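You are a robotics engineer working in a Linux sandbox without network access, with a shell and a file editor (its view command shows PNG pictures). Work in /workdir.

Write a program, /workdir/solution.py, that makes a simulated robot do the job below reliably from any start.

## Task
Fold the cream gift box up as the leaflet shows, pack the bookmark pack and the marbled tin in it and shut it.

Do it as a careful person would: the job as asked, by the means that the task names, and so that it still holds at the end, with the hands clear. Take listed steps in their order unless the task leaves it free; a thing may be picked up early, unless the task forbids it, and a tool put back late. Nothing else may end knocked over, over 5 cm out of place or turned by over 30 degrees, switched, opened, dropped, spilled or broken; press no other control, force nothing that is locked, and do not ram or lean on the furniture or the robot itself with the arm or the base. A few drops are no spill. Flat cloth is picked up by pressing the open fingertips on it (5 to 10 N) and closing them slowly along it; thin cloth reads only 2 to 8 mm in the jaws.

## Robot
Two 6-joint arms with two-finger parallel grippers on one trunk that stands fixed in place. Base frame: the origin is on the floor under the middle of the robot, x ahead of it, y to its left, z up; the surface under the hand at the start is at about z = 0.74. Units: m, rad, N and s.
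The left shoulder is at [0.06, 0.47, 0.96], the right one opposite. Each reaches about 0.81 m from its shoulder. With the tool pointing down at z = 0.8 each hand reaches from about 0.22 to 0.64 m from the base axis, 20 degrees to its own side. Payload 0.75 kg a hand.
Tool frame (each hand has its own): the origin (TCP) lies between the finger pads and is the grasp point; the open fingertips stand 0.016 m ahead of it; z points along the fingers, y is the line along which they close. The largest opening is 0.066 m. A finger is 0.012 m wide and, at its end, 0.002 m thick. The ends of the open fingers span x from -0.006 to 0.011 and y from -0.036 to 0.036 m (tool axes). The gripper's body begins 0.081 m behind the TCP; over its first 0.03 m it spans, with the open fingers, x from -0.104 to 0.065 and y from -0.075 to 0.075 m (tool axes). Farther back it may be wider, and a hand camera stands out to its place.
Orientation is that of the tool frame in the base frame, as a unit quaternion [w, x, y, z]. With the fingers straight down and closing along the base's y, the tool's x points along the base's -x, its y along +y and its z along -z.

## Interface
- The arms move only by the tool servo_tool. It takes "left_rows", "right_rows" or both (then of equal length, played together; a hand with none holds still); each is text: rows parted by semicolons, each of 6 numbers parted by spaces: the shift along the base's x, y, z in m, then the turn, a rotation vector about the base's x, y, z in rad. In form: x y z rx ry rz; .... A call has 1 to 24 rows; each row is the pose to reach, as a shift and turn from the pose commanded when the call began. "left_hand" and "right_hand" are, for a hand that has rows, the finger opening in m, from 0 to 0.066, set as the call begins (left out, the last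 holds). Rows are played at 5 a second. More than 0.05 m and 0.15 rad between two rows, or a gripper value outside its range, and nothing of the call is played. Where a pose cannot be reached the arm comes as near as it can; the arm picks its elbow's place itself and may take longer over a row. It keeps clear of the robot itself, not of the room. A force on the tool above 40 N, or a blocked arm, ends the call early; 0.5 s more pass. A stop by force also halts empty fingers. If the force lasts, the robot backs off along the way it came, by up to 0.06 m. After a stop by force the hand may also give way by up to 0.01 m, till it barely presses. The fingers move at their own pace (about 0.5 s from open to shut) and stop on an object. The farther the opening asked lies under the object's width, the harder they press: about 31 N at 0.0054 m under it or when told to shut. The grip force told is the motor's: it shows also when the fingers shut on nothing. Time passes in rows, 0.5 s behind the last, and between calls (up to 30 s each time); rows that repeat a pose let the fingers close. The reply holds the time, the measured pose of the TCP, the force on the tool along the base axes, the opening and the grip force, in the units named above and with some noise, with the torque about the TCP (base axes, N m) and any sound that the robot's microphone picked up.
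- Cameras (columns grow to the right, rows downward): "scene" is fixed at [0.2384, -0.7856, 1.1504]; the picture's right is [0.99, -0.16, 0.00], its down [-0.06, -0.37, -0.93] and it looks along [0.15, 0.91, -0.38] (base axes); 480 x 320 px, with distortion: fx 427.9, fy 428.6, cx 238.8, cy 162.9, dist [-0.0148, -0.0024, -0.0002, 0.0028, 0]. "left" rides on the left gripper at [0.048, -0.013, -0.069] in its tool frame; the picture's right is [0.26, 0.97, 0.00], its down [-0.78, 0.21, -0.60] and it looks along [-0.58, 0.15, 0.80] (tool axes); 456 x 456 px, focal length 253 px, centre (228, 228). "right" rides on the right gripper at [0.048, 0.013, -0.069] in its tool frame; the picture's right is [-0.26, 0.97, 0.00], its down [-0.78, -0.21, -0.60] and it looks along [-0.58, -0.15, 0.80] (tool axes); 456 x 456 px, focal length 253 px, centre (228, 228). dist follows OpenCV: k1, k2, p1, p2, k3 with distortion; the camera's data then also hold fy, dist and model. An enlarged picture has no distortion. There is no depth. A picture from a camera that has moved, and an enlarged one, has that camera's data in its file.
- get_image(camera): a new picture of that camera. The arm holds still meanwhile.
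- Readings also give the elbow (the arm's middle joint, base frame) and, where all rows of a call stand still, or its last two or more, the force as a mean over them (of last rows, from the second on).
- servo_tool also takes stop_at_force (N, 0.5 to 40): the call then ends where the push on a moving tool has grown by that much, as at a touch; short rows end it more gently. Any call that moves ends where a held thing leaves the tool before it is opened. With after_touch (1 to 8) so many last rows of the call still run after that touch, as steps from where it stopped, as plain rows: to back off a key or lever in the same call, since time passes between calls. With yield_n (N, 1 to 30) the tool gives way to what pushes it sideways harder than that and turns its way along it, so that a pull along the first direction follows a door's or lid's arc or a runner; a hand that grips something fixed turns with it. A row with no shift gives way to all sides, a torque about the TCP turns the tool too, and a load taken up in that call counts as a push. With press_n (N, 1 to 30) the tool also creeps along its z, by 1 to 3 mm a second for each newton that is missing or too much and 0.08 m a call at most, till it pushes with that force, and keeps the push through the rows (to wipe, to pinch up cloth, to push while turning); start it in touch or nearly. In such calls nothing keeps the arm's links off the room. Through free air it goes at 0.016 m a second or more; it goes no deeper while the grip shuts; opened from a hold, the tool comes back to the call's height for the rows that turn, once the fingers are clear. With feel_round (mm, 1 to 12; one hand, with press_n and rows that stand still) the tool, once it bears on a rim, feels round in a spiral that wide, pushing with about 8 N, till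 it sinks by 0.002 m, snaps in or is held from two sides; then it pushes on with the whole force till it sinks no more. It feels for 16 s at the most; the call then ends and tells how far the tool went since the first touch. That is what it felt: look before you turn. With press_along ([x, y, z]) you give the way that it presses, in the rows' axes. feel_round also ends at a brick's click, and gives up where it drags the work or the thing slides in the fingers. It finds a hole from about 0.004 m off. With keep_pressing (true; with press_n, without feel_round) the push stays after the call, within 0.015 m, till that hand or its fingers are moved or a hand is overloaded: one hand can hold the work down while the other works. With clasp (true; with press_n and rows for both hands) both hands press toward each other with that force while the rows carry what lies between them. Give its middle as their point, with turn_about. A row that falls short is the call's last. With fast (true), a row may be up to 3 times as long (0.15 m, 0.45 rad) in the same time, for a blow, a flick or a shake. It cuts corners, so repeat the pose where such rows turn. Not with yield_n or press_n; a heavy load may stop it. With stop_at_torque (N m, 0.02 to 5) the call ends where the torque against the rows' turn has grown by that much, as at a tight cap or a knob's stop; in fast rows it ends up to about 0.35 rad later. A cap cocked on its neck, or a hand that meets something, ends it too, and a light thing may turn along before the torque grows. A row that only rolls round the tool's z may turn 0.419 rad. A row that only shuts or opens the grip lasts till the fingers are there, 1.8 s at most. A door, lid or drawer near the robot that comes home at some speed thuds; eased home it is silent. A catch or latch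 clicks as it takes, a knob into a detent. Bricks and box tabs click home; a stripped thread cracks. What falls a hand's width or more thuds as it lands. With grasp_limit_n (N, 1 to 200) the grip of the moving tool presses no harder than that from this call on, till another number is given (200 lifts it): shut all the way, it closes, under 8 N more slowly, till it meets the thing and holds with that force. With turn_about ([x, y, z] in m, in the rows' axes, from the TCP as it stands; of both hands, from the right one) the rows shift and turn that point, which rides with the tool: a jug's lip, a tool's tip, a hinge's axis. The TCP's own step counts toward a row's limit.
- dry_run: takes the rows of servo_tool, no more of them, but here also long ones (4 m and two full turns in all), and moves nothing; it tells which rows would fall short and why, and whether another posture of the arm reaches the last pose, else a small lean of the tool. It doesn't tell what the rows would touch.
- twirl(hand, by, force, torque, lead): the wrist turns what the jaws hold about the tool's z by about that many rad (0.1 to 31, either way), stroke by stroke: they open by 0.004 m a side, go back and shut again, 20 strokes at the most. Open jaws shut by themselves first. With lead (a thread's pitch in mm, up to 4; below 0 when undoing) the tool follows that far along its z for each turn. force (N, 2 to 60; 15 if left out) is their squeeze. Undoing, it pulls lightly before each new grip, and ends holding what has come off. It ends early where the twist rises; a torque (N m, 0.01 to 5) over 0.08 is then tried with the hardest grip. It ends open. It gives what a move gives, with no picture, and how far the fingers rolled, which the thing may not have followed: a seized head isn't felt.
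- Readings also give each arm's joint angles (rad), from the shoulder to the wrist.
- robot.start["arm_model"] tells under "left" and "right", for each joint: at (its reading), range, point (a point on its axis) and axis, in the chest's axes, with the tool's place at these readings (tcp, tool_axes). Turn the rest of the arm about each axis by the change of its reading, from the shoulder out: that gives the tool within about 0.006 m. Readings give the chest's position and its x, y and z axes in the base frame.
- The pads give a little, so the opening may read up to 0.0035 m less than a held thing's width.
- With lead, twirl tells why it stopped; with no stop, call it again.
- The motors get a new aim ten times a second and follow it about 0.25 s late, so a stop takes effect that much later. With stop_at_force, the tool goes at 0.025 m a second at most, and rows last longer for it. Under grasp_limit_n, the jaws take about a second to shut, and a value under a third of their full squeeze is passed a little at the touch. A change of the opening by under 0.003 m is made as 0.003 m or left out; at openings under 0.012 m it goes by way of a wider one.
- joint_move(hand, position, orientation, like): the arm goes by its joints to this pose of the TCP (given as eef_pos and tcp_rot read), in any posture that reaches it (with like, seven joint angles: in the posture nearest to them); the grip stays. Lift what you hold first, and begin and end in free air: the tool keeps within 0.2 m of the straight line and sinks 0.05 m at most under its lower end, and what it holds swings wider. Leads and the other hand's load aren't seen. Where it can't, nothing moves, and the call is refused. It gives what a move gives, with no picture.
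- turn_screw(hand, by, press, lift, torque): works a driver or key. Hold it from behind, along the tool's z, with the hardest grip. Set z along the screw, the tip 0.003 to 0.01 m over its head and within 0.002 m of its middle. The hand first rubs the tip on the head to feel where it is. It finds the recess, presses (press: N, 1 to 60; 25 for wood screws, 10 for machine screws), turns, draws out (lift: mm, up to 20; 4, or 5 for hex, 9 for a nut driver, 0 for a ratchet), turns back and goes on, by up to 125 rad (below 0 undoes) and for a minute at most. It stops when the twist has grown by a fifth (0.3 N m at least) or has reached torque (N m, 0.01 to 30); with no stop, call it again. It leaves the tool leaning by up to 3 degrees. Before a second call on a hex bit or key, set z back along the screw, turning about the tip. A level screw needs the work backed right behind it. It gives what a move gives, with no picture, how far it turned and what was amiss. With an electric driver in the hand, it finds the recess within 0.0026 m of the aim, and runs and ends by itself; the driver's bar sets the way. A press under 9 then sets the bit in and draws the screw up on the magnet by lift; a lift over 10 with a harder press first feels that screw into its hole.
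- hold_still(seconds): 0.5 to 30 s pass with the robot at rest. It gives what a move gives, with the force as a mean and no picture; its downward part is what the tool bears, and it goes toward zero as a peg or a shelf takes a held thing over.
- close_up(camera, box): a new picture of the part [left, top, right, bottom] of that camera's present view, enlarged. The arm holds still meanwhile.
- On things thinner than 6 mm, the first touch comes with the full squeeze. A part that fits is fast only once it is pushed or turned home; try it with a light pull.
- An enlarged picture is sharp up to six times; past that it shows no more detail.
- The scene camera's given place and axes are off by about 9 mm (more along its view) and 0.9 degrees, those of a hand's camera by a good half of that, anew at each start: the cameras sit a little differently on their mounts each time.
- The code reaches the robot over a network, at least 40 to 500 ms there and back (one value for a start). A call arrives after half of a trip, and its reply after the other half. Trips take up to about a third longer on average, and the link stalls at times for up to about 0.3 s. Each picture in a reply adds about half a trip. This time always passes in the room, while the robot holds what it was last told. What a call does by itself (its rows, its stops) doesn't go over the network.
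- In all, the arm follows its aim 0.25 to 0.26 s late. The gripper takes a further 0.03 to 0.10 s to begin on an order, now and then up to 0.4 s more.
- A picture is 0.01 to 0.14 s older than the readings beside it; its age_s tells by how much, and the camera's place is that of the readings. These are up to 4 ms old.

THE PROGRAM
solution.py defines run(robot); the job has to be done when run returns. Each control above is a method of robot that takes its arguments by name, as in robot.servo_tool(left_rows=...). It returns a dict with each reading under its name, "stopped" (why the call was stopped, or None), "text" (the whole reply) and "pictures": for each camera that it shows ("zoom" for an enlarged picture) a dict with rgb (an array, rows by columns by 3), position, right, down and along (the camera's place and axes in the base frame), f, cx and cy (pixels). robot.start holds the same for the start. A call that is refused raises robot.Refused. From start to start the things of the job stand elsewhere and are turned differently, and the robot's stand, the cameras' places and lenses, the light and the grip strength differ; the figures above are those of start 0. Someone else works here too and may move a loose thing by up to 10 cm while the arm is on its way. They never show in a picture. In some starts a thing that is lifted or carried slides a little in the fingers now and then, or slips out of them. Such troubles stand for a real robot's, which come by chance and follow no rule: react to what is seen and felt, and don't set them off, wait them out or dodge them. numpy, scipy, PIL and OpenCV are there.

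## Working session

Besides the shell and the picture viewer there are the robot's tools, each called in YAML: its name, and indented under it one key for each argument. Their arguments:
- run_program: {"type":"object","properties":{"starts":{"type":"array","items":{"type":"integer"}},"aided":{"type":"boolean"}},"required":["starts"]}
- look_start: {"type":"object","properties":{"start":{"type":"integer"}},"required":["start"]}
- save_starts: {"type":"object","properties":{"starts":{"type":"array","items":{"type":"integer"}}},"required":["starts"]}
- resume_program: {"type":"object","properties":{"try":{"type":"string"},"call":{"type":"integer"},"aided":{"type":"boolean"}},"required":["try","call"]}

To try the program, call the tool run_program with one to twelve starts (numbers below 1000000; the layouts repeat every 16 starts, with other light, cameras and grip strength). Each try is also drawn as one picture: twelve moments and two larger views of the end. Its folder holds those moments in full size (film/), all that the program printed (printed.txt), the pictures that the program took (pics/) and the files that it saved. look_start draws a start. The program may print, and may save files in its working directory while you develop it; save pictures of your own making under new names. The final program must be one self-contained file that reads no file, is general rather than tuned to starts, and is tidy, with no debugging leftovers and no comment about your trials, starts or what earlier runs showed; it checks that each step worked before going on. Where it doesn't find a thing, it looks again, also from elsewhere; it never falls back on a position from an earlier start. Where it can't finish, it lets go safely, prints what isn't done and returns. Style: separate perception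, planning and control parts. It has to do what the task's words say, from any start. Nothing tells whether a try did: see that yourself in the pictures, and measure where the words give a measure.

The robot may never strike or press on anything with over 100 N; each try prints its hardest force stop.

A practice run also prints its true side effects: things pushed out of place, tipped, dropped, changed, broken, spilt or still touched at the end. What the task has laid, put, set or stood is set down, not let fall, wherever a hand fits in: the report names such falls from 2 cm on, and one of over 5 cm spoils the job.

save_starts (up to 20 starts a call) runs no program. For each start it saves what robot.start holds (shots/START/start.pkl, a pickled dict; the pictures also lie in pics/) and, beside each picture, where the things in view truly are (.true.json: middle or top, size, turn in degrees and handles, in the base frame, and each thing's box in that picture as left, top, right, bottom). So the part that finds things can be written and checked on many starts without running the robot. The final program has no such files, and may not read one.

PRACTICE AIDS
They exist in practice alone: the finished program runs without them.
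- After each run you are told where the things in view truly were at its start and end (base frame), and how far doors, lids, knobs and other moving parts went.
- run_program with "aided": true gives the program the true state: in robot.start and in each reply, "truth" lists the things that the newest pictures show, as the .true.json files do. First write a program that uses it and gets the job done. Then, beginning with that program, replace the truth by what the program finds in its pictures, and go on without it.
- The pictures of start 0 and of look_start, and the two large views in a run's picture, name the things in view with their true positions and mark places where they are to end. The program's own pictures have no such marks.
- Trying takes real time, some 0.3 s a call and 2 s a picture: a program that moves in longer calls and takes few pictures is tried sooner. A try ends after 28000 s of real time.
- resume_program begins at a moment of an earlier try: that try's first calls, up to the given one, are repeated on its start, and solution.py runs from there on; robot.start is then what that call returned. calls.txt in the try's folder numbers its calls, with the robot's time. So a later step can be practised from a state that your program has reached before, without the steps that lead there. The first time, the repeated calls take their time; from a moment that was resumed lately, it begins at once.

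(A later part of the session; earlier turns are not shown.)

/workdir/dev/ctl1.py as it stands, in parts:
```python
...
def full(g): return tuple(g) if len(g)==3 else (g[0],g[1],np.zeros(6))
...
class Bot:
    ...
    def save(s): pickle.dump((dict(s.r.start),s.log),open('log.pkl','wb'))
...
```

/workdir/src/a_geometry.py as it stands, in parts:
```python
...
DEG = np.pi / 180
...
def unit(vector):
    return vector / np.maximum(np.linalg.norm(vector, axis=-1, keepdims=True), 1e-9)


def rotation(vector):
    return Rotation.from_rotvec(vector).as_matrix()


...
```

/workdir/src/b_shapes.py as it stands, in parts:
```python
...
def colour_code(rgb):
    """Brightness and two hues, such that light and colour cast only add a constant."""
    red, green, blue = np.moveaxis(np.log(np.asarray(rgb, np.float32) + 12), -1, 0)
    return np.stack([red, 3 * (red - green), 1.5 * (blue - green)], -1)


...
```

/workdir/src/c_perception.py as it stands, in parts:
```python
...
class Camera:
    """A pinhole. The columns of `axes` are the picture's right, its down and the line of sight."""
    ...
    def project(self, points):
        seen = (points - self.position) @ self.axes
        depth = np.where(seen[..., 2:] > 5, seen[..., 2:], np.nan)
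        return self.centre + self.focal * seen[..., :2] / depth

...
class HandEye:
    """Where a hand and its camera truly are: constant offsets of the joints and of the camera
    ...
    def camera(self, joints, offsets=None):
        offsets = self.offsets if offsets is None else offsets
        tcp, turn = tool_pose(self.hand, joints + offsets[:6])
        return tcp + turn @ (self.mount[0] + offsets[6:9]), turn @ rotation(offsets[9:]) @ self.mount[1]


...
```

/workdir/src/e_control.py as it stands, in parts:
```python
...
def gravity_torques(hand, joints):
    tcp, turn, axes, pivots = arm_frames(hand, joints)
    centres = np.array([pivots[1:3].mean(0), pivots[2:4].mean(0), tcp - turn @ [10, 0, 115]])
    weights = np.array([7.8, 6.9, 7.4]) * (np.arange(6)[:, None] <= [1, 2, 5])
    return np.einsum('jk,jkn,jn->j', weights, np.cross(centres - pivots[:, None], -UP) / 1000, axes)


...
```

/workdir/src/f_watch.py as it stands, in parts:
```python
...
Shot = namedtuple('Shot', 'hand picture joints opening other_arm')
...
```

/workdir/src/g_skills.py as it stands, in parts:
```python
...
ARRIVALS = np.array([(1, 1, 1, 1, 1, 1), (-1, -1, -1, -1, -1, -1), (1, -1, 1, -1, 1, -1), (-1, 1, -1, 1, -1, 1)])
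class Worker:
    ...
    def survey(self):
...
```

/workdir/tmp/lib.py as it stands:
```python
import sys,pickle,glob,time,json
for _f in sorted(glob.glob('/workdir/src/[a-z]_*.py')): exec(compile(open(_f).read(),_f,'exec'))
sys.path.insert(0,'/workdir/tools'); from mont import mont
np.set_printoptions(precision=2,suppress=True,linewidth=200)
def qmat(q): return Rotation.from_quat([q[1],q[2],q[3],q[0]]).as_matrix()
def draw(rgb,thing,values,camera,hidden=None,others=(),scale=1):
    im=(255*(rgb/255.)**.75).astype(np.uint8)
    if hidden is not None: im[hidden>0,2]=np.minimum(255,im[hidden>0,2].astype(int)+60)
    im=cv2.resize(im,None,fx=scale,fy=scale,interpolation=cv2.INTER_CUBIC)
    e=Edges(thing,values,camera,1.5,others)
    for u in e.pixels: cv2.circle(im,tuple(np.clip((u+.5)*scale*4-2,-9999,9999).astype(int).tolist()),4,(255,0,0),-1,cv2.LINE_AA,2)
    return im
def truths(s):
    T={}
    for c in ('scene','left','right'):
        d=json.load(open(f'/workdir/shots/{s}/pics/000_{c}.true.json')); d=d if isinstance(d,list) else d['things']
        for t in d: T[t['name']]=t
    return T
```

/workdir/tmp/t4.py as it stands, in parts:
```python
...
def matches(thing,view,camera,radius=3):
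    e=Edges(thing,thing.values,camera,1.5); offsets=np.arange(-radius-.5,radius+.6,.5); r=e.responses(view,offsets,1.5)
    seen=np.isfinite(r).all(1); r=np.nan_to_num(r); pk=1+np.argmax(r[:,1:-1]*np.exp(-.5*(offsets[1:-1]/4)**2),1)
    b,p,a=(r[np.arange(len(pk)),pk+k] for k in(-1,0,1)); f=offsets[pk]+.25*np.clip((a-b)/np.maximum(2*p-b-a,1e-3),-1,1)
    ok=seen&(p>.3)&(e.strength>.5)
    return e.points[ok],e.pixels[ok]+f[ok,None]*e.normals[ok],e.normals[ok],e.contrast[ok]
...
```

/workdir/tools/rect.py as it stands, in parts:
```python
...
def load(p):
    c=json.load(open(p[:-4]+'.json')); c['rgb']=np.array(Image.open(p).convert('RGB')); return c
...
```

```bash
cd /workdir && cat > tmp/t6.py <<'EOF'
import sys; sys.path.insert(0,'/workdir/tmp')
from lib import *
M=pickle.load(open('tmp/matches.pkl','rb')); P=pickle.load(open('tmp/pnp.pkl','rb'))
def proj(p,A,X,I):
    s=(X-p)@A; u=s[:,:2]/s[:,2:]; r2=(u**2).sum(1)[:,None]
    return 227.5+I[1:3]+252.7*(1+I[0]/100)*u*(1+I[3]/100*r2)
SP=np.r_[HandEye.SPREAD,1,1.5,1.5,.5,.2,np.full(5,.003),np.full(5,.005)]
for (k,h),L in M.items():
    e=HandEye.__new__(HandEye); e.hand=h; e.mount=P[k][1][h]
    L=[l for l in L if abs(l[0][3])<2.9]
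    if (k,h)==(0,'left'): L=L[:3]
    G=[gravity_torques(h,l[0])[1:] for l in L]
    def res(x,free,split=False):
        y=x*free*SP; I=y[12:17]; out=[x]
        for g,(q,p,A,(X,U,N,C)) in zip(G,L):
            p,A=e.camera(q+np.r_[0,y[17:22]*g/[5,3,.5,.5,.1]+y[22:27]*np.tanh(g/.02)],y[:12])
            out.append((((proj(p,A,X,I)-U)*N).sum(1)+I[4]*np.sign(C[:,0])))
        return out if split else np.concatenate(out)
    for nm,free in (('kin',np.r_[np.ones(12),0,0,0,0,1,np.zeros(10)]),('+lens',np.r_[np.ones(17),np.zeros(10)]),('+sag',np.r_[np.ones(22),np.zeros(5)]),('+play',np.ones(27))):
        s=least_squares(res,np.zeros(27),args=(free,),loss='soft_l1',f_scale=1); y=s.x*SP*free
        print(k,h[0],nm,'%.3f'%np.median(abs(s.fun[27:])),np.round(y[:6]/DEG,1),np.round(y[6:9],1),np.round(y[12:16],1),np.round(y[17:]/DEG,1) if nm=='+play' else '')
EOF
python3 tmp/t6.py
```

```text
0 l kin 0.323 [ 1.2 -0.3  0.2 -1.5  0.9 -0.6] [-3.3  2.3  4.5] [0. 0. 0. 0.] 
0 l +lens 0.306 [ 1.1 -0.3  0.2 -1.4  0.9 -0.6] [-2.5  1.2  2.6] [ 0.5 -1.5  1.5 -0.3] 
0 l +sag 0.292 [ 1.1 -0.4  0.2 -1.3  0.9 -0.6] [-2.4  1.3  3.8] [ 0.4 -1.2  1.5 -0.4] 
0 l +play 0.295 [ 1.1 -0.4  0.3 -1.2  0.9 -0.7] [-2.3  1.3  4. ] [ 0.4 -1.2  1.6 -0.5] [-0.   0.   0.   0.   0.  -0.   0.   0.  -0.   0.2]
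0 r kin 0.338 [ 0.2  0.   0.3 -0.2 -1.  -1.2] [-3.2  0.1 -0.3] [0. 0. 0. 0.] 
0 r +lens 0.339 [ 0.2  0.   0.3 -0.3 -1.  -1.2] [-1.3  0.2 -3.3] [ 1.1 -0.5  0.9 -0. ] 
0 r +sag 0.333 [ 0.2  0.2  0.2 -0.2 -1.  -1.2] [-1.5  0.2 -3.3] [ 1.  -0.3  0.9  0. ] 
0 r +play 0.330 [ 0.2  0.1  0.2 -0.1 -1.  -1.2] [-1.5  0.3 -3.3] [ 1.  -0.3  0.9  0. ] [-0.1  0.  -0.1  0.   0.   0.   0.  -0.1  0.  -0. ]
2 l kin 0.399 [-0.5  0.2 -0.1  1.3 -0.3  1.6] [ 6.3 -2.3 -6.3] [-0.  0.  0.  0.] 
2 l +lens 0.395 [-0.5  0.2 -0.1  1.3 -0.3  1.6] [ 6.2 -2.7 -7.1] [ 0.3 -0.4  1.  -0.2] 
2 l +sag 0.377 [-0.5  0.1 -0.2  1.3 -0.3  1.6] [ 6.2 -2.8 -6.9] [ 0.4 -0.3  0.8 -0.2] 
2 l +play 0.377 [-0.5 -0.   0.1  1.3 -0.3  1.6] [ 5.6 -2.3 -6.4] [ 0.   0.1  0.9 -0.1] [ 0.1 -0.2  0.3 -0.1  0.  -0.   0.   0.   0.1  0.1]
2 r kin 0.479 [ 0.5  0.9 -0.8 -2.4  0.9 -2. ] [1.1 0.6 2.3] [0. 0. 0. 0.] 
2 r +lens 0.424 [ 0.5  0.5 -0.4 -2.4  0.8 -2.4] [1.2 1.2 1.5] [ 0.6  3.4  2.5 -0.6] 
2 r +sag 0.399 [ 0.5  0.4 -1.2 -2.4  0.8 -2.2] [0.5 0.8 2.4] [ 0.5  2.3  2.6 -0.9] 
2 r +play 0.363 [ 0.5  0.  -2.3 -2.4  0.8 -2.2] [-0.1  0.8  1.8] [ 0.9  1.9  1.4 -0.2] [ 0.1  2.  -0.2 -0.8  0.   0.  -0.1  0.1  0.4 -0.1]
7 l kin 1.071 [ 0.8 -0.4 -0.6 -0.8  3.   1. ] [-0.7  3.5  2.5] [0. 0. 0. 0.] 
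7 l +lens 0.954 [ 0.8 -0.4 -0.5 -0.7  3.   0.9] [-1.4  3.6  4.9] [-0.3  1.6 -2.9 -0.4] 
7 l +sag 0.714 [ 0.5  1.6 -0.9 -0.3  3.4  0.7] [-2.2  2.8  3.7] [-1.  -0.4 -2.4 -0.3] 
7 l +play 0.696 [ 0.5  1.3 -0.7 -0.5  3.4  0.6] [-3.8  4.2  4.1] [-1.   0.2 -1.  -0.7] [-0.8 -0.5  0.5 -0.9  0.1  0.1 -0.  -0.4  0.1  0.4]
7 r kin 0.383 [ 0.6  0.4 -0.4 -1.7 -0.1  1.7] [-5.  -0.3 13.2] [0. 0. 0. 0.] 
7 r +lens 0.357 [ 0.6  0.4 -0.3 -1.7 -0.1  1.8] [-5.4 -0.6 13.8] [-0.1 -1.   1.8 -0.5] 
7 r +sag 0.356 [ 0.7  1.3 -0.8 -1.7 -0.   1.9] [-5.5 -0.3 12.3] [-0.2 -1.6  1.5 -0.2] 
7 r +play 0.360 [ 0.7  1.1 -0.7 -1.8 -0.2  1.9] [-5.1 -0.  10.4] [ 0.3 -1.5  1.4 -0.1] [-0.2 -0.1 -0.1  0.3  0.1  0.1 -0.  -0.1 -0.2 -0.1]
10 l kin 0.696 [-0.3 -0.1 -0.   2.5  1.1 -1.1] [ 3.3 -0.1  0.4] [0. 0. 0. 0.] 
10 l +lens 0.617 [-0.3 -0.1  0.   2.5  1.1 -1.1] [ 3.2 -0.5  3.4] [-0.2 -1.  -3.8 -0. ] 
10 l +sag 0.509 [-0.4  2.  -1.   2.6  1.4 -1.3] [ 4.9  0.2 -5. ] [ 0.1  0.7 -0.5 -0.2] 
10 l +play 0.432 [-0.5  2.  -0.7  2.7  1.3 -1.5] [ 5.3 -1.9 -6.1] [ 0.7  0.2 -0.2  0. ] [-0.7 -0.2 -0.2 -1.5  0.1  0.1 -0.  -0.2  0.4 -0.1]
10 r kin 0.459 [-0.4 -0.1 -0.   0.6  1.  -0.8] [ 0.3 -4.4  5.2] [0. 0. 0. 0.] 
10 r +lens 0.398 [-0.4 -0.1 -0.   0.6  1.  -0.7] [ 2.6 -4.2  1.8] [ 1.3 -0.5  0.4 -0. ] 
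10 r +sag 0.353 [-0.4  1.1 -0.6  0.5  1.1 -0.7] [ 2.  -4.5 -0.7] [ 1.1 -0.3  2.  -0.3] 
10 r +play 0.331 [-0.4  0.5 -0.1  0.6  1.  -0.8] [ 2.  -4.   0.4] [1.4 0.2 1.3 0.2] [-0.3 -0.2 -0.1 -0.8 -0.1  0.  -0.   0.   0.4  0. ]
12 l kin 0.393 [ 0.9  0.1 -0.4 -1.8  1.2  5. ] [-4.   5.5 -1.2] [-0.  0.  0.  0.] 
12 l +lens 0.385 [ 0.9  0.1 -0.4 -1.8  1.2  5. ] [-3.6  5.  -2.3] [ 0.4 -0.3  1.1 -0.1] 
12 l +sag 0.335 [ 0.9  0.5 -0.1 -1.7  1.3  5. ] [-4.1  4.7 -3.5] [ 0.4 -0.4  2.  -0.1] 
12 l +play 0.340 [ 0.9  0.3  0.1 -1.7  1.3  5. ] [-3.6  4.9 -3.5] [ 0.7  0.   2.2 -0.3] [-0.1 -0.6  0.2 -0.1 -0.   0.   0.  -0.1  0.1  0.1]
12 r kin 0.336 [ 0.2  0.  -0.   0.  -0.8  3.2] [ 1.   3.2 -2.5] [0. 0. 0. 0.] 
12 r +lens 0.330 [ 0.2 -0.   0.   0.  -0.8  3.4] [ 2.   2.1 -4. ] [ 0.6 -2.1  1.1 -0.2] 
12 r +sag 0.304 [ 0.2  0.4 -0.2  0.1 -0.7  3.3] [ 1.2  2.  -5. ] [ 0.5 -2.2  2.  -0.3] 
12 r +play 0.305 [ 0.2  0.3 -0.1  0.1 -0.7  3.3] [ 1.1  2.  -5.2] [ 0.6 -2.1  2.1 -0.2] [-0.1 -0.  -0.1  0.   0.   0.  -0.  -0.   0.1 -0. ]
15 l kin 0.392 [ 0.6  0.2  0.  -1.3  0.  -4.9] [ 1.7  5.2 -3. ] [0. 0. 0. 0.] 
15 l +lens 0.370 [ 0.6  0.1  0.  -1.3  0.  -5. ] [ 2.6  4.8 -4.4] [ 0.7  0.5  1.2 -0.4] 
15 l +sag 0.361 [ 0.6  0.4 -0.1 -1.3  0.1 -5.1] [ 2.7  4.9 -5. ] [ 0.8  0.8  2.1 -0.3] 
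15 l +play 0.355 [ 0.6  0.3 -0.2 -1.3  0.1 -5.1] [ 2.8  4.3 -5.7] [ 1.1  0.1  1.8 -0. ] [-0.2  0.2 -0.2  0.3 -0.   0.  -0.   0.1 -0.1  0. ]
15 r kin 0.409 [-0.7 -0.2 -0.   2.8 -0.3  2.8] [1.2 2.3 1. ] [0. 0. 0. 0.] 
15 r +lens 0.378 [-0.7 -0.3  0.1  2.7 -0.3  2.9] [1.7 1.7 1.8] [ 0.3 -1.3 -0.7 -0.5] 
15 r +sag 0.351 [-0.7 -0.8  0.2  2.8 -0.4  2.9] [2.  1.7 2.3] [ 0.6 -1.3 -1.1 -0.3] 
15 r +play 0.315 [-0.6 -1.   0.3  2.7 -0.4  2.9] [2.  2.4 2.6] [ 0.8 -0.5 -1.5  0. ] [ 0.2  0.  -0.1  0.3 -0.  -0.   0.   0.2 -0.1 -0.2]
```

```bash
cd /workdir && cat > tmp/t7.py <<'EOF'
import sys; sys.path.insert(0,'/workdir/tmp')
from t2 import *
ims=[]
for k,i in ((7,9),(7,5),(12,3),(10,10),(0,13),(2,3)):
    d=pickle.load(open(f'runs/058_start{k}/survey.pkl','rb')); s=Shot(*d['shots'][i])
    im=(255*(s.picture['rgb']/255.)**.7).astype(np.uint8); ims.append(im)
from PIL import Image
Image.fromarray(np.vstack([np.hstack(ims[:3]),np.hstack(ims[3:])])).save('tmp/v.png')
EOF
python3 tmp/t7.py
```

```text
(no output)
```

View /workdir/tmp/v.png

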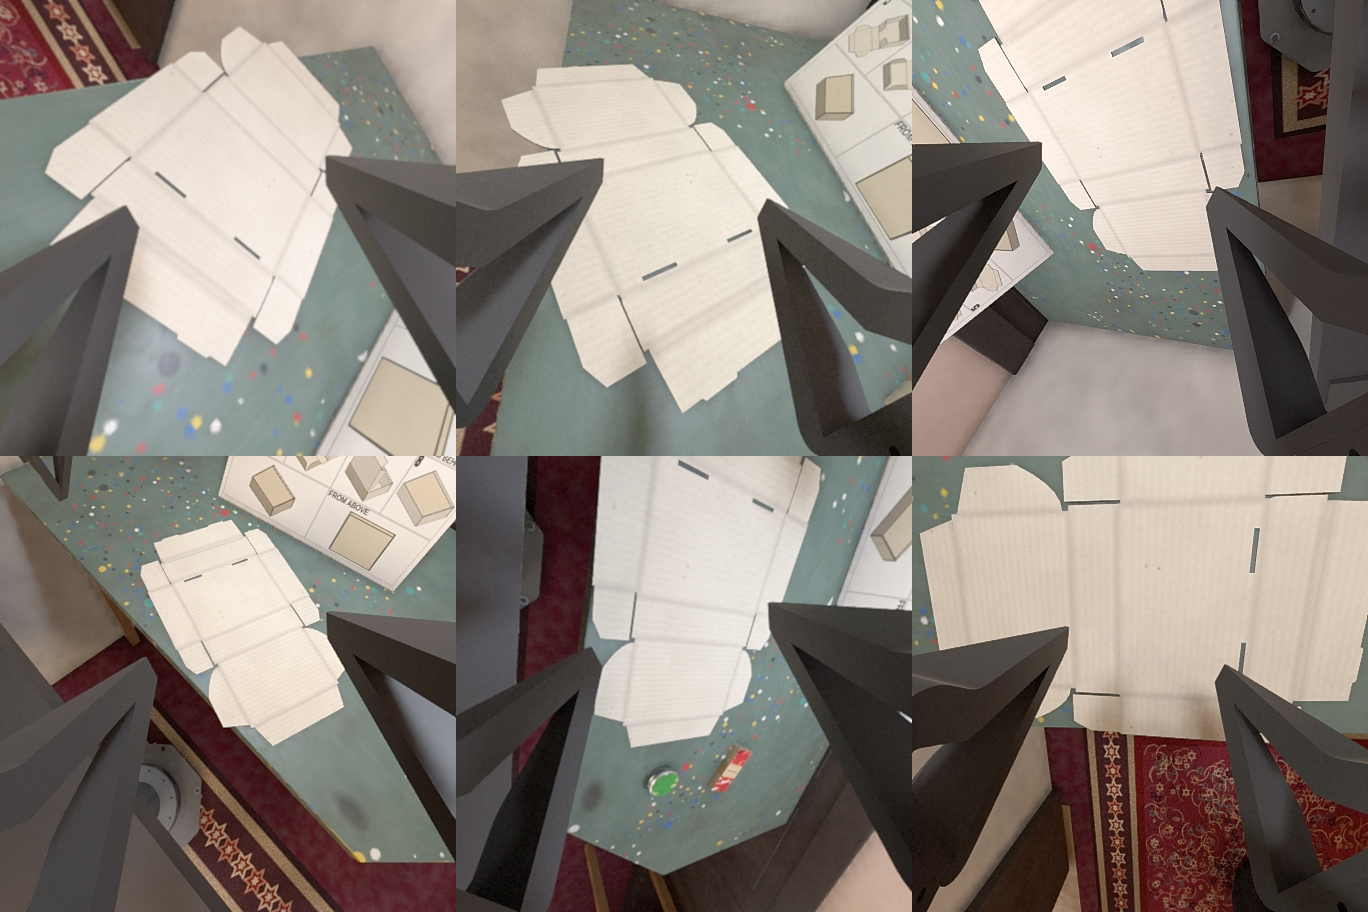

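```bash
cd /workdir && cat > tmp/t6.py <<'EOF'
import sys; sys.path.insert(0,'/workdir/tmp')
from lib import *
M=pickle.load(open('tmp/matches.pkl','rb')); P=pickle.load(open('tmp/pnp.pkl','rb'))
def proj(p,A,X,I):
    s=(X-p)@A; u=s[:,:2]/s[:,2:]; r2=(u**2).sum(1)[:,None]
    return 227.5+I[1:3]+252.7*(1+I[0]/100)*u*(1+I[3]/100*r2)
SP=np.r_[HandEye.SPREAD*np.r_[np.ones(6),2,2,2,1,1,1],1,1.5,1.5,.5,.2,np.full(6,.01)]
for (k,h),L in M.items():
    if k not in (7,10,2): continue
    e=HandEye.__new__(HandEye); e.hand=h; e.mount=P[k][1][h]
    allq=[s[1] for s in P[k][2] if s[0]==h]
    L=[l for l in L if abs(l[0][3])<2.9]
    idx=[int(np.argmin([np.abs(q-l[0]).sum() for q in allq])) for l in L]
    G=np.array([gravity_torques(h,l[0]) for l in L]); Q=np.array([l[0] for l in L])
    regs={'none':0*G,'sag':G/[1,5,3,.5,.5,.1],'play':np.tanh(G/.02),'lin':Q-Q.mean(0),'sin':np.sin(Q),'cos':np.cos(Q),'arr':np.array([ARRIVALS[(i-1)%4] if 1<=i<=5 else np.zeros(6) for i in idx])}
    def res(x,Z,split=False):
        y=x*SP; I=y[12:17]; out=[x]
        for z,(q,p,A,(X,U,N,C)) in zip(Z,L):
            p,A=e.camera(q+y[17:]*z,y[:12])
            out.append((((proj(p,A,X,I)-U)*N).sum(1)+I[4]*np.sign(C[:,0])))
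        return out if split else np.concatenate(out)
    for nm,Z in regs.items():
        s=least_squares(res,np.zeros(23),args=(Z,),loss='soft_l1',f_scale=1); y=s.x*SP
        print(k,h[0],nm,'%.3f'%np.median(abs(s.fun[23:])),np.round(y[17:]/DEG,2),np.array([np.median(abs(r)) for r in res(s.x,Z,True)[1:]]))
EOF
python3 tmp/t6.py
```

```text
2 l none 0.393 [0. 0. 0. 0. 0. 0.] [0.42 0.38 0.47 0.32 0.39 0.53 0.37 0.34]
2 l sag 0.379 [0.   0.03 0.17 0.26 0.06 0.33] [0.41 0.36 0.44 0.31 0.31 0.51 0.38 0.34]
2 l play 0.389 [ 0.    0.03 -0.02  0.05  0.04  0.07] [0.42 0.37 0.41 0.31 0.33 0.5  0.42 0.36]
2 l lin 0.380 [-0.16 -0.4  -0.28 -0.08 -0.16 -0.  ] [0.39 0.41 0.44 0.35 0.3  0.55 0.28 0.35]
2 l sin 0.380 [-0.14 -0.02  0.03 -0.02  0.17 -0.01] [0.43 0.37 0.45 0.33 0.36 0.43 0.3  0.36]
2 l cos 0.371 [-0.16 -0.11  0.05  0.18  0.05  0.09] [0.43 0.42 0.45 0.33 0.29 0.47 0.33 0.31]
2 l arr 0.374 [-0.03 -0.03 -0.02 -0.    0.02 -0.04] [0.43 0.32 0.45 0.31 0.36 0.42 0.39 0.37]
2 r none 0.425 [0. 0. 0. 0. 0. 0.] [0.47 0.45 0.29 0.48 0.49 0.42]
2 r sag 0.400 [ 0.    0.1   1.13 -0.   -0.1  -0.47] [0.49 0.35 0.26 0.42 0.53 0.37]
2 r play 0.405 [ 0.    0.09 -0.08  0.09  0.08 -0.05] [0.53 0.42 0.28 0.49 0.45 0.35]
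2 r lin 0.296 [ 0.15 -0.23 -0.3  -0.01 -0.94 -0.03] [0.42 0.28 0.26 0.28 0.27 0.4 ]
2 r sin 0.295 [ 0.33 -0.45 -0.97  0.16 -2.02 -0.13] [0.41 0.25 0.23 0.3  0.27 0.37]
2 r cos 0.289 [-0.19  0.31  0.12  0.06  0.96  0.1 ] [0.44 0.24 0.27 0.28 0.24 0.37]
2 r arr 0.346 [ 0.09 -0.1  -0.19 -0.15  0.23  0.09] [0.48 0.25 0.27 0.4  0.39 0.28]
7 l none 0.956 [0. 0. 0. 0. 0. 0.] [0.81 0.76 1.33 0.59 1.53 1.26 2.04 0.49]
7 l sag 0.708 [ 0.   -0.79 -0.53  0.13 -0.67  1.26] [0.49 0.65 1.04 0.54 0.79 0.47 1.85 0.56]
7 l play 1.019 [ 0.   -0.05 -0.12 -0.09 -0.16  0.33] [0.95 1.   1.12 0.52 1.2  1.38 2.5  0.64]
7 l lin 0.495 [-1.67 -1.65 -0.76 -0.06 -0.55  0.02] [0.46 0.62 0.54 0.68 0.57 0.34 0.54 0.42]
7 l sin 0.471 [-1.62 -0.65 -0.36 -0.45 -0.75  0.2 ] [0.47 0.5  0.57 0.65 0.62 0.33 0.5  0.27]
7 l cos 0.542 [-1.86 -2.22 -0.5  -0.67 -0.18 -0.16] [0.63 0.62 0.67 0.5  0.59 0.47 0.54 0.4 ]
7 l arr 0.735 [ 0.21  0.05  0.22 -0.11 -0.43  0.57] [0.65 1.06 0.78 0.58 0.56 0.77 1.83 0.46]
7 r none 0.358 [0. 0. 0. 0. 0. 0.] [0.41 0.31 0.26 0.36 0.6 ]
7 r sag 0.357 [ 0.   -0.34 -0.16 -0.26 -0.01  0.03] [0.38 0.34 0.26 0.34 0.61]
7 r play 0.356 [-0.    0.1  -0.08 -0.08 -0.01 -0.04] [0.45 0.3  0.27 0.37 0.61]
7 r lin 0.365 [-0.3  -0.37 -0.31 -0.07 -0.62  0.01] [0.39 0.36 0.26 0.37 0.51]
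7 r sin 0.367 [-0.1  -0.64 -0.66 -0.03 -1.86  0.06] [0.39 0.36 0.25 0.37 0.54]
7 r cos 0.364 [0.28 0.34 0.18 0.06 0.58 0.01] [0.38 0.35 0.26 0.38 0.52]
7 r arr 0.368 [ 0.04  0.03 -0.05 -0.1  -0.03  0.1 ] [0.38 0.38 0.27 0.37 0.56]
10 l none 0.617 [0. 0. 0. 0. 0. 0.] [0.43 0.7  0.73 0.83 0.45 0.35 0.84 0.99]
10 l sag 0.506 [-0.   -0.67 -0.01 -0.71 -0.4  -0.17] [0.45 0.39 0.32 0.69 0.41 0.53 0.63 0.84]
10 l play 0.546 [-0.    0.1  -0.08 -0.21  0.04  0.09] [0.43 0.6  0.53 0.72 0.38 0.48 0.83 0.52]
10 l lin 0.453 [-0.75 -0.72 -0.08  0.15 -0.05 -0.  ] [0.54 0.44 0.36 0.5  0.47 0.35 0.38 0.58]
10 l sin 0.427 [-1.13 -0.62  0.09  0.19  0.05  0.03] [0.49 0.44 0.37 0.45 0.42 0.38 0.37 0.53]
10 l cos 0.468 [-1.1   1.01 -0.1  -0.34 -0.07  0.05] [0.45 0.46 0.28 0.48 0.71 0.41 0.39 0.59]
10 l arr 0.499 [-0.11 -0.08  0.02 -0.06 -0.04 -0.15] [0.46 0.53 0.34 0.44 0.51 0.4  0.65 0.82]
10 r none 0.398 [0. 0. 0. 0. 0. 0.] [0.42 0.4  0.39 0.42 0.38 0.36]
10 r sag 0.347 [ 0.   -0.4  -0.17 -0.28 -0.07 -0.13] [0.39 0.31 0.3  0.41 0.41 0.31]
10 r play 0.388 [-0.    0.   -0.03 -0.07  0.02 -0.12] [0.42 0.35 0.36 0.41 0.45 0.34]
10 r lin 0.330 [-0.18 -0.16  0.09  0.13  0.01  0.02] [0.38 0.28 0.33 0.38 0.33 0.32]
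10 r sin 0.332 [-0.34 -0.26 -0.26  0.01 -0.2   0.06] [0.4  0.26 0.33 0.39 0.3  0.32]
10 r cos 0.331 [ 0.37 -0.08 -0.2  -0.2  -0.05  0.09] [0.4  0.25 0.33 0.4  0.31 0.32]
10 r arr 0.345 [ 0.02  0.   -0.08 -0.08 -0.01  0.01] [0.43 0.25 0.33 0.43 0.34 0.31]
```

```bash
cd /workdir && cat > tmp/t8.py <<'EOF'
import sys; sys.path.insert(0,'/workdir/tmp')
from lib import *
M=pickle.load(open('tmp/matches.pkl','rb')); P=pickle.load(open('tmp/pnp.pkl','rb'))
def proj(p,A,X,I):
    s=(X-p)@A; u=s[:,:2]/s[:,2:]
    return 227.5+252.7*(1+I[0]/100)*u
SP=np.r_[HandEye.SPREAD*np.r_[np.ones(6),2,2,2,1,1,1],.5,.2,np.full(6,.01)]
out={}
for (k,h),L in M.items():
    e=HandEye.__new__(HandEye); e.hand=h; e.mount=P[k][1][h]
    L=[l for l in L if abs(l[0][3])<2.9]
    if (k,h)==(0,'left'): L=L[:3]
    Q=np.array([l[0] for l in L]); Z=Q-Q.mean(0)
    def res(x):
        y=x*SP; I=y[12:14]; o=[x]
        for z,(q,p,A,(X,U,N,C)) in zip(Z,L):
            p,A=e.camera(q+y[14:]*z,y[:12]); o.append((((proj(p,A,X,I)-U)*N).sum(1)+I[1]*np.sign(C[:,0])))
        return np.concatenate(o)
    y=least_squares(res,np.zeros(20),loss='soft_l1',f_scale=1).x*SP
    d=pickle.load(open(f'runs/058_start{k}/survey.pkl','rb'))
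    im=np.mean([colour_code(s[1]['rgb'])[...,0] for s in d['shots'] if s[0]==h],0)
    out[k,h]=(e.mount[0]+y[6:9],rotation(y[9:12])@e.mount[1],252.7*(1+y[12]/100),im,e.mount)
    print(k,h,y[6:9],y[9:12]/DEG,y[12:14],[round(s[3],1) for s in d['shots'] if s[0]==h])
pickle.dump(out,open('tmp/fing.pkl','wb'))
from PIL import Image
ims=[cv2.resize(np.clip((v[3][110:300,60:400]-3.2)*110,0,255).astype(np.uint8),None,fx=2,fy=2,interpolation=cv2.INTER_CUBIC) for v in list(out.values())[2:8]]
Image.fromarray(np.vstack([np.hstack(ims[i:i+2]) for i in (0,2,4)])).save('tmp/v.png')
EOF
python3 tmp/t8.py
```

```text
0 left [-3.17  2.65  5.47] [-0.04  0.48 -0.02] [-0.2 -0.2] [65.9, 65.9, 65.9, 65.9, 65.9, 65.9, 65.9, 65.9]
0 right [-1.29  0.28 -2.32] [ 0.2  -0.57 -0.02] [0.7  0.03] [65.9, 65.9, 65.9, 65.9, 65.9, 65.9, 65.9, 65.9]
2 left [ 6.47 -2.63 -7.21] [0.23 0.   0.04] [ 0.22 -0.17] [66.1, 66.1, 66.1, 66.1, 66.1, 66.1, 66.1, 66.1]
2 right [-1.66  0.13  3.9 ] [ 0.19  0.83 -0.04] [ 1.01 -0.3 ] [66.1, 66.1, 66.1, 66.1, 66.1, 66.1, 66.1, 66.1]
7 left [-1.52 -1.79 -0.72] [-0.22  0.51  0.02] [-0.74  0.08] [65.9, 65.9, 65.9, 65.9, 65.9, 65.9, 65.9, 65.9]
7 right [-5.3  -0.47 13.49] [-0.02  0.26  0.03] [0.73 0.11] [65.9, 65.9, 65.9, 65.9, 65.9, 65.9, 65.9, 65.9]
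10 left [ 4.37  0.18 -5.98] [ 0.21 -0.26 -0.03] [ 0.29 -0.08] [66.1, 66.1, 66.1, 66.1, 66.1, 66.1, 66.1, 66.1]
10 right [ 2.93 -3.52  0.34] [-0.04 -0.36  0.  ] [1.37 0.03] [66.1, 66.1, 66.1, 66.1, 66.1, 66.1, 66.1, 66.1]
12 left [-2.82  4.24 -3.4 ] [-0.63  0.2   0.05] [ 0.69 -0.18] [65.9, 65.9, 65.9, 65.9, 65.9, 65.9, 65.9, 65.9]
12 right [ 1.3   3.16 -3.02] [0.05 0.31 0.04] [ 0.18 -0.08] [65.9, 65.9, 65.9, 65.9, 65.9, 65.9, 65.9, 65.9]
15 left [ 2.21  5.08 -4.42] [ 0.1   0.28 -0.09] [0.35 0.02] [65.9, 65.9, 65.9, 65.9, 65.9, 65.9, 65.9, 65.9]
15 right [ 2.31  2.41 -0.  ] [ 0.14 -0.6   0.04] [ 0.4  -0.04] [65.9, 65.9, 65.9, 65.9, 65.9, 65.9, 65.9, 65.9]
```

View /workdir/tmp/v.png

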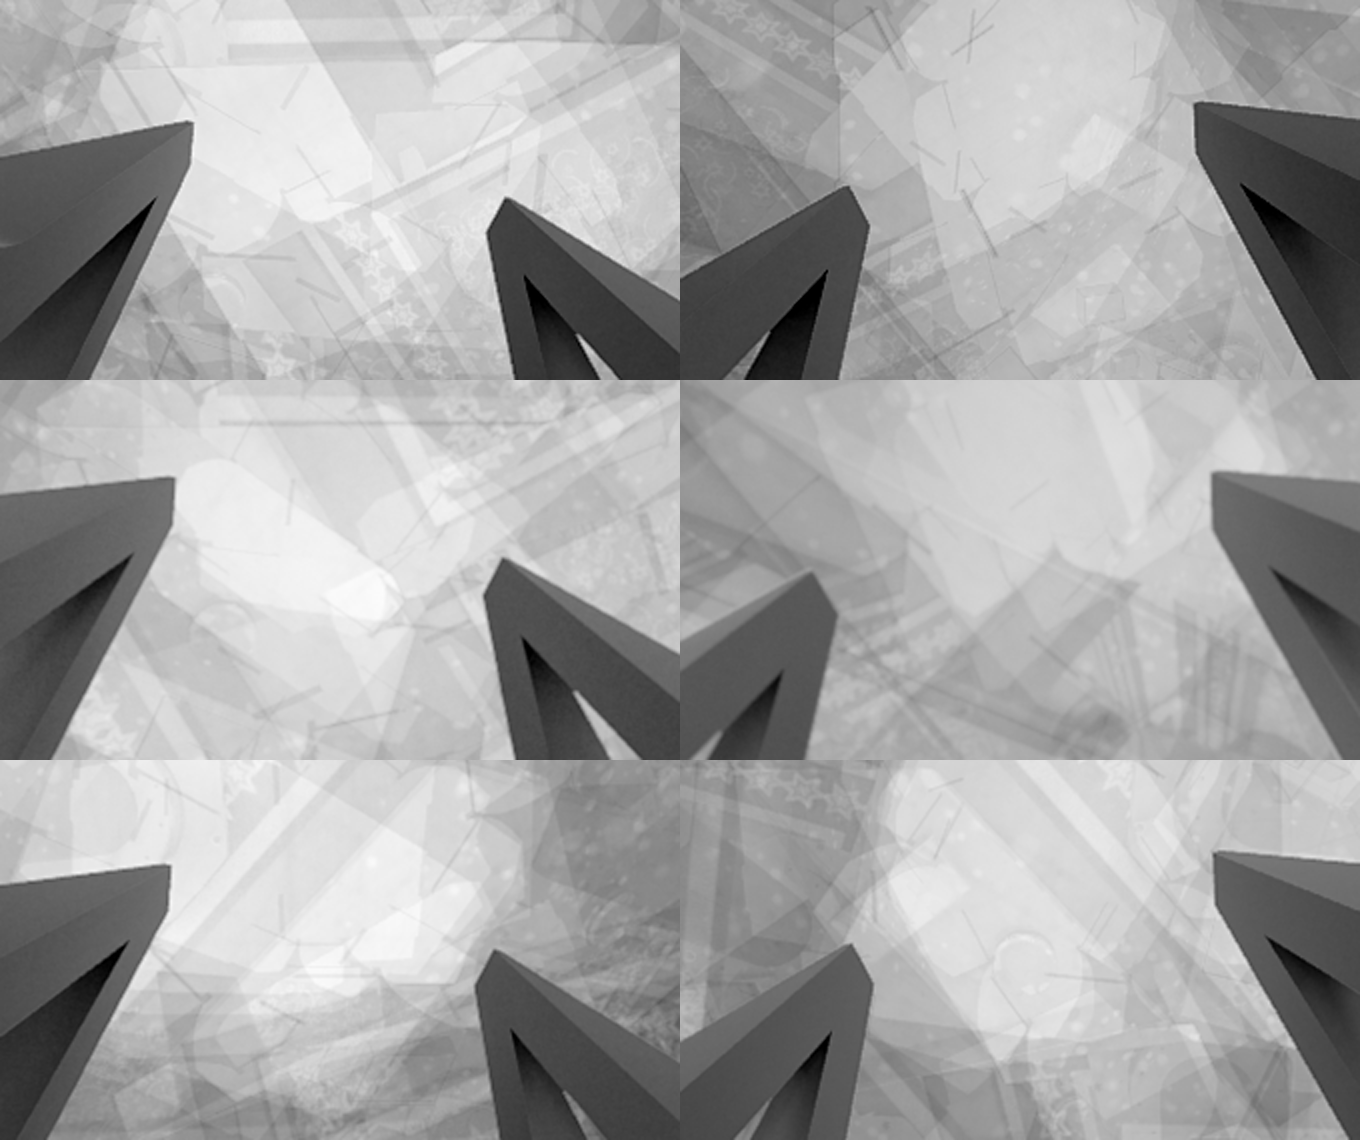

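```bash
cd /workdir && cat > tmp/t9.py <<'EOF'
import sys; sys.path.insert(0,'/workdir/tmp')
from lib import *
F=pickle.load(open('tmp/fing.pkl','rb'))
C={}
for key,(p,A,f,im,nom) in F.items():
    sm=cv2.GaussianBlur(im,(0,0),.7); thr=(np.median(sm[150:200,190:260])+np.percentile(sm[170:280,80:380],15))/2-.1
    m=(sm<thr).astype(np.uint8); m[:110]=0; m[300:]=0; m[:,:40]=0; m[:,420:]=0
    m=cv2.morphologyEx(m,cv2.MORPH_OPEN,np.ones((3,3)))
    cam=Camera(p,A,f,(227.5,227.5)); out=[]
    for sg in (1,-1):
        P3=np.array([(17,sg*45,-14),(7.5,sg*34,16),(-2.5,sg*33,16),(-12,sg*35,-14.)]); U=cam.project(P3)
        lines=[]
        for it,rad in enumerate((14,6,3,2)):
            lines=[]
            for a,b,ts in ((U[0],U[1],np.linspace(.3,.9,20)),(U[1],U[2],np.linspace(.25,.75,9)),(U[2],U[3],np.linspace(.1,.7,20))):
                n=unit((b-a)[::-1]*[1,-1]); n*=np.sign(n@((a+b)/2-U.mean(0))); o=np.arange(-rad,rad+.1,.1)
                pts=a+ts[:,None]*(b-a); g=lambda d: ndimage.map_coordinates(sm,np.moveaxis((pts[:,None]+(o+d)[:,None]*n)[...,::-1],-1,0),order=3)
                q=pts+o[np.argmax(g(1)-g(-1),1)][:,None]*n
                vx,vy,x0,y0=cv2.fitLine(q.astype('f4'),cv2.DIST_L1,0,.01,.01).ravel(); lines.append((np.array([x0,y0]),np.array([vx,vy])))
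            X=lambda l,k: l[0]+l[1]*np.linalg.solve(np.c_[l[1],-k[1]],k[0]-l[0])[0]
            on=lambda l,u: l[0]+l[1]*((u-l[0])@l[1])
            U=np.array([on(lines[0],U[0]),X(lines[0],lines[1]),X(lines[1],lines[2]),on(lines[2],U[3])])
        out.append(U)
    C[key]=out
def res(x,raw=False):
    P3=x[:12].reshape(4,3); r=[(x[:12]-np.array([(17,45,-14),(7.5,34,16),(-2.5,33,16),(-12,35,-14.)]).ravel())*np.array([.1,.1,10,.01,.01,.01,.01,.01,.01,.1,.1,10])]
    for i,(key,(p,A,f,im,nom)) in enumerate(F.items()):
        d=x[12+6*i:18+6*i]; cam=Camera(p+d[:3],rotation(d[3:]*DEG)@A,f,(227.5,227.5)); r.append(d/[1.5,1.5,2,.3,.3,.4])
        for sg,U in zip((1,-1),C[key]):
            V=cam.project(P3*[1,sg,1]); cr=lambda a,b:a[0]*b[1]-a[1]*b[0]
            r.append(np.r_[(V[1:3]-U[1:3]).ravel(),cr(V[0]-U[1],unit(U[0]-U[1])),cr(V[3]-U[2],unit(U[3]-U[2]))]/.4)
    return np.concatenate(r)
s=least_squares(res,np.r_[np.array([(17,45,-14),(7.5,34,16),(-2.5,33,16),(-12,35,-14.)]).ravel(),np.zeros(72)],loss='soft_l1')
print(s.x[:12].reshape(4,3)); print(np.c_[s.x[12:].reshape(-1,6),abs(s.fun[12:].reshape(12,18)[:,6:]).max(1)*.4])
pickle.dump(C,open('tmp/fcorners.pkl','wb'))
EOF
python3 tmp/t9.py
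```

```text
[[ 15.35  43.29 -14.  ]
 [  9.54  32.07  13.65]
 [  0.19  31.63  12.7 ]
 [ -9.02  34.03 -14.  ]]
[[ 0.34 -0.88 -2.23 -0.11 -0.1   0.15  0.26]
 [-1.1   0.12  2.   -0.07  0.    0.09  0.27]
 [ 0.41 -0.91  0.83 -0.01  0.1  -0.03  0.61]
 [ 1.92 -0.6  -5.47  0.07 -0.11  0.15  0.26]
 [ 2.77  1.42 -3.43  0.14 -0.31 -0.04  0.3 ]
 [ 0.26  0.11 -2.84 -0.01 -0.05  0.36  0.44]
 [-0.39 -0.33  1.26  0.13  0.18 -1.08  0.76]
 [-3.21  0.21  1.66 -0.06  0.51  0.36  0.47]
 [-0.05 -0.07  0.05  0.08 -0.07 -0.3   0.29]
 [ 0.31 -0.93 -0.14 -0.03  0.01  0.28  0.29]
 [-0.5  -0.63  1.56  0.07  0.08 -0.11  0.54]
 [-0.74 -0.23  0.61  0.   -0.06  0.02  0.45]]
```

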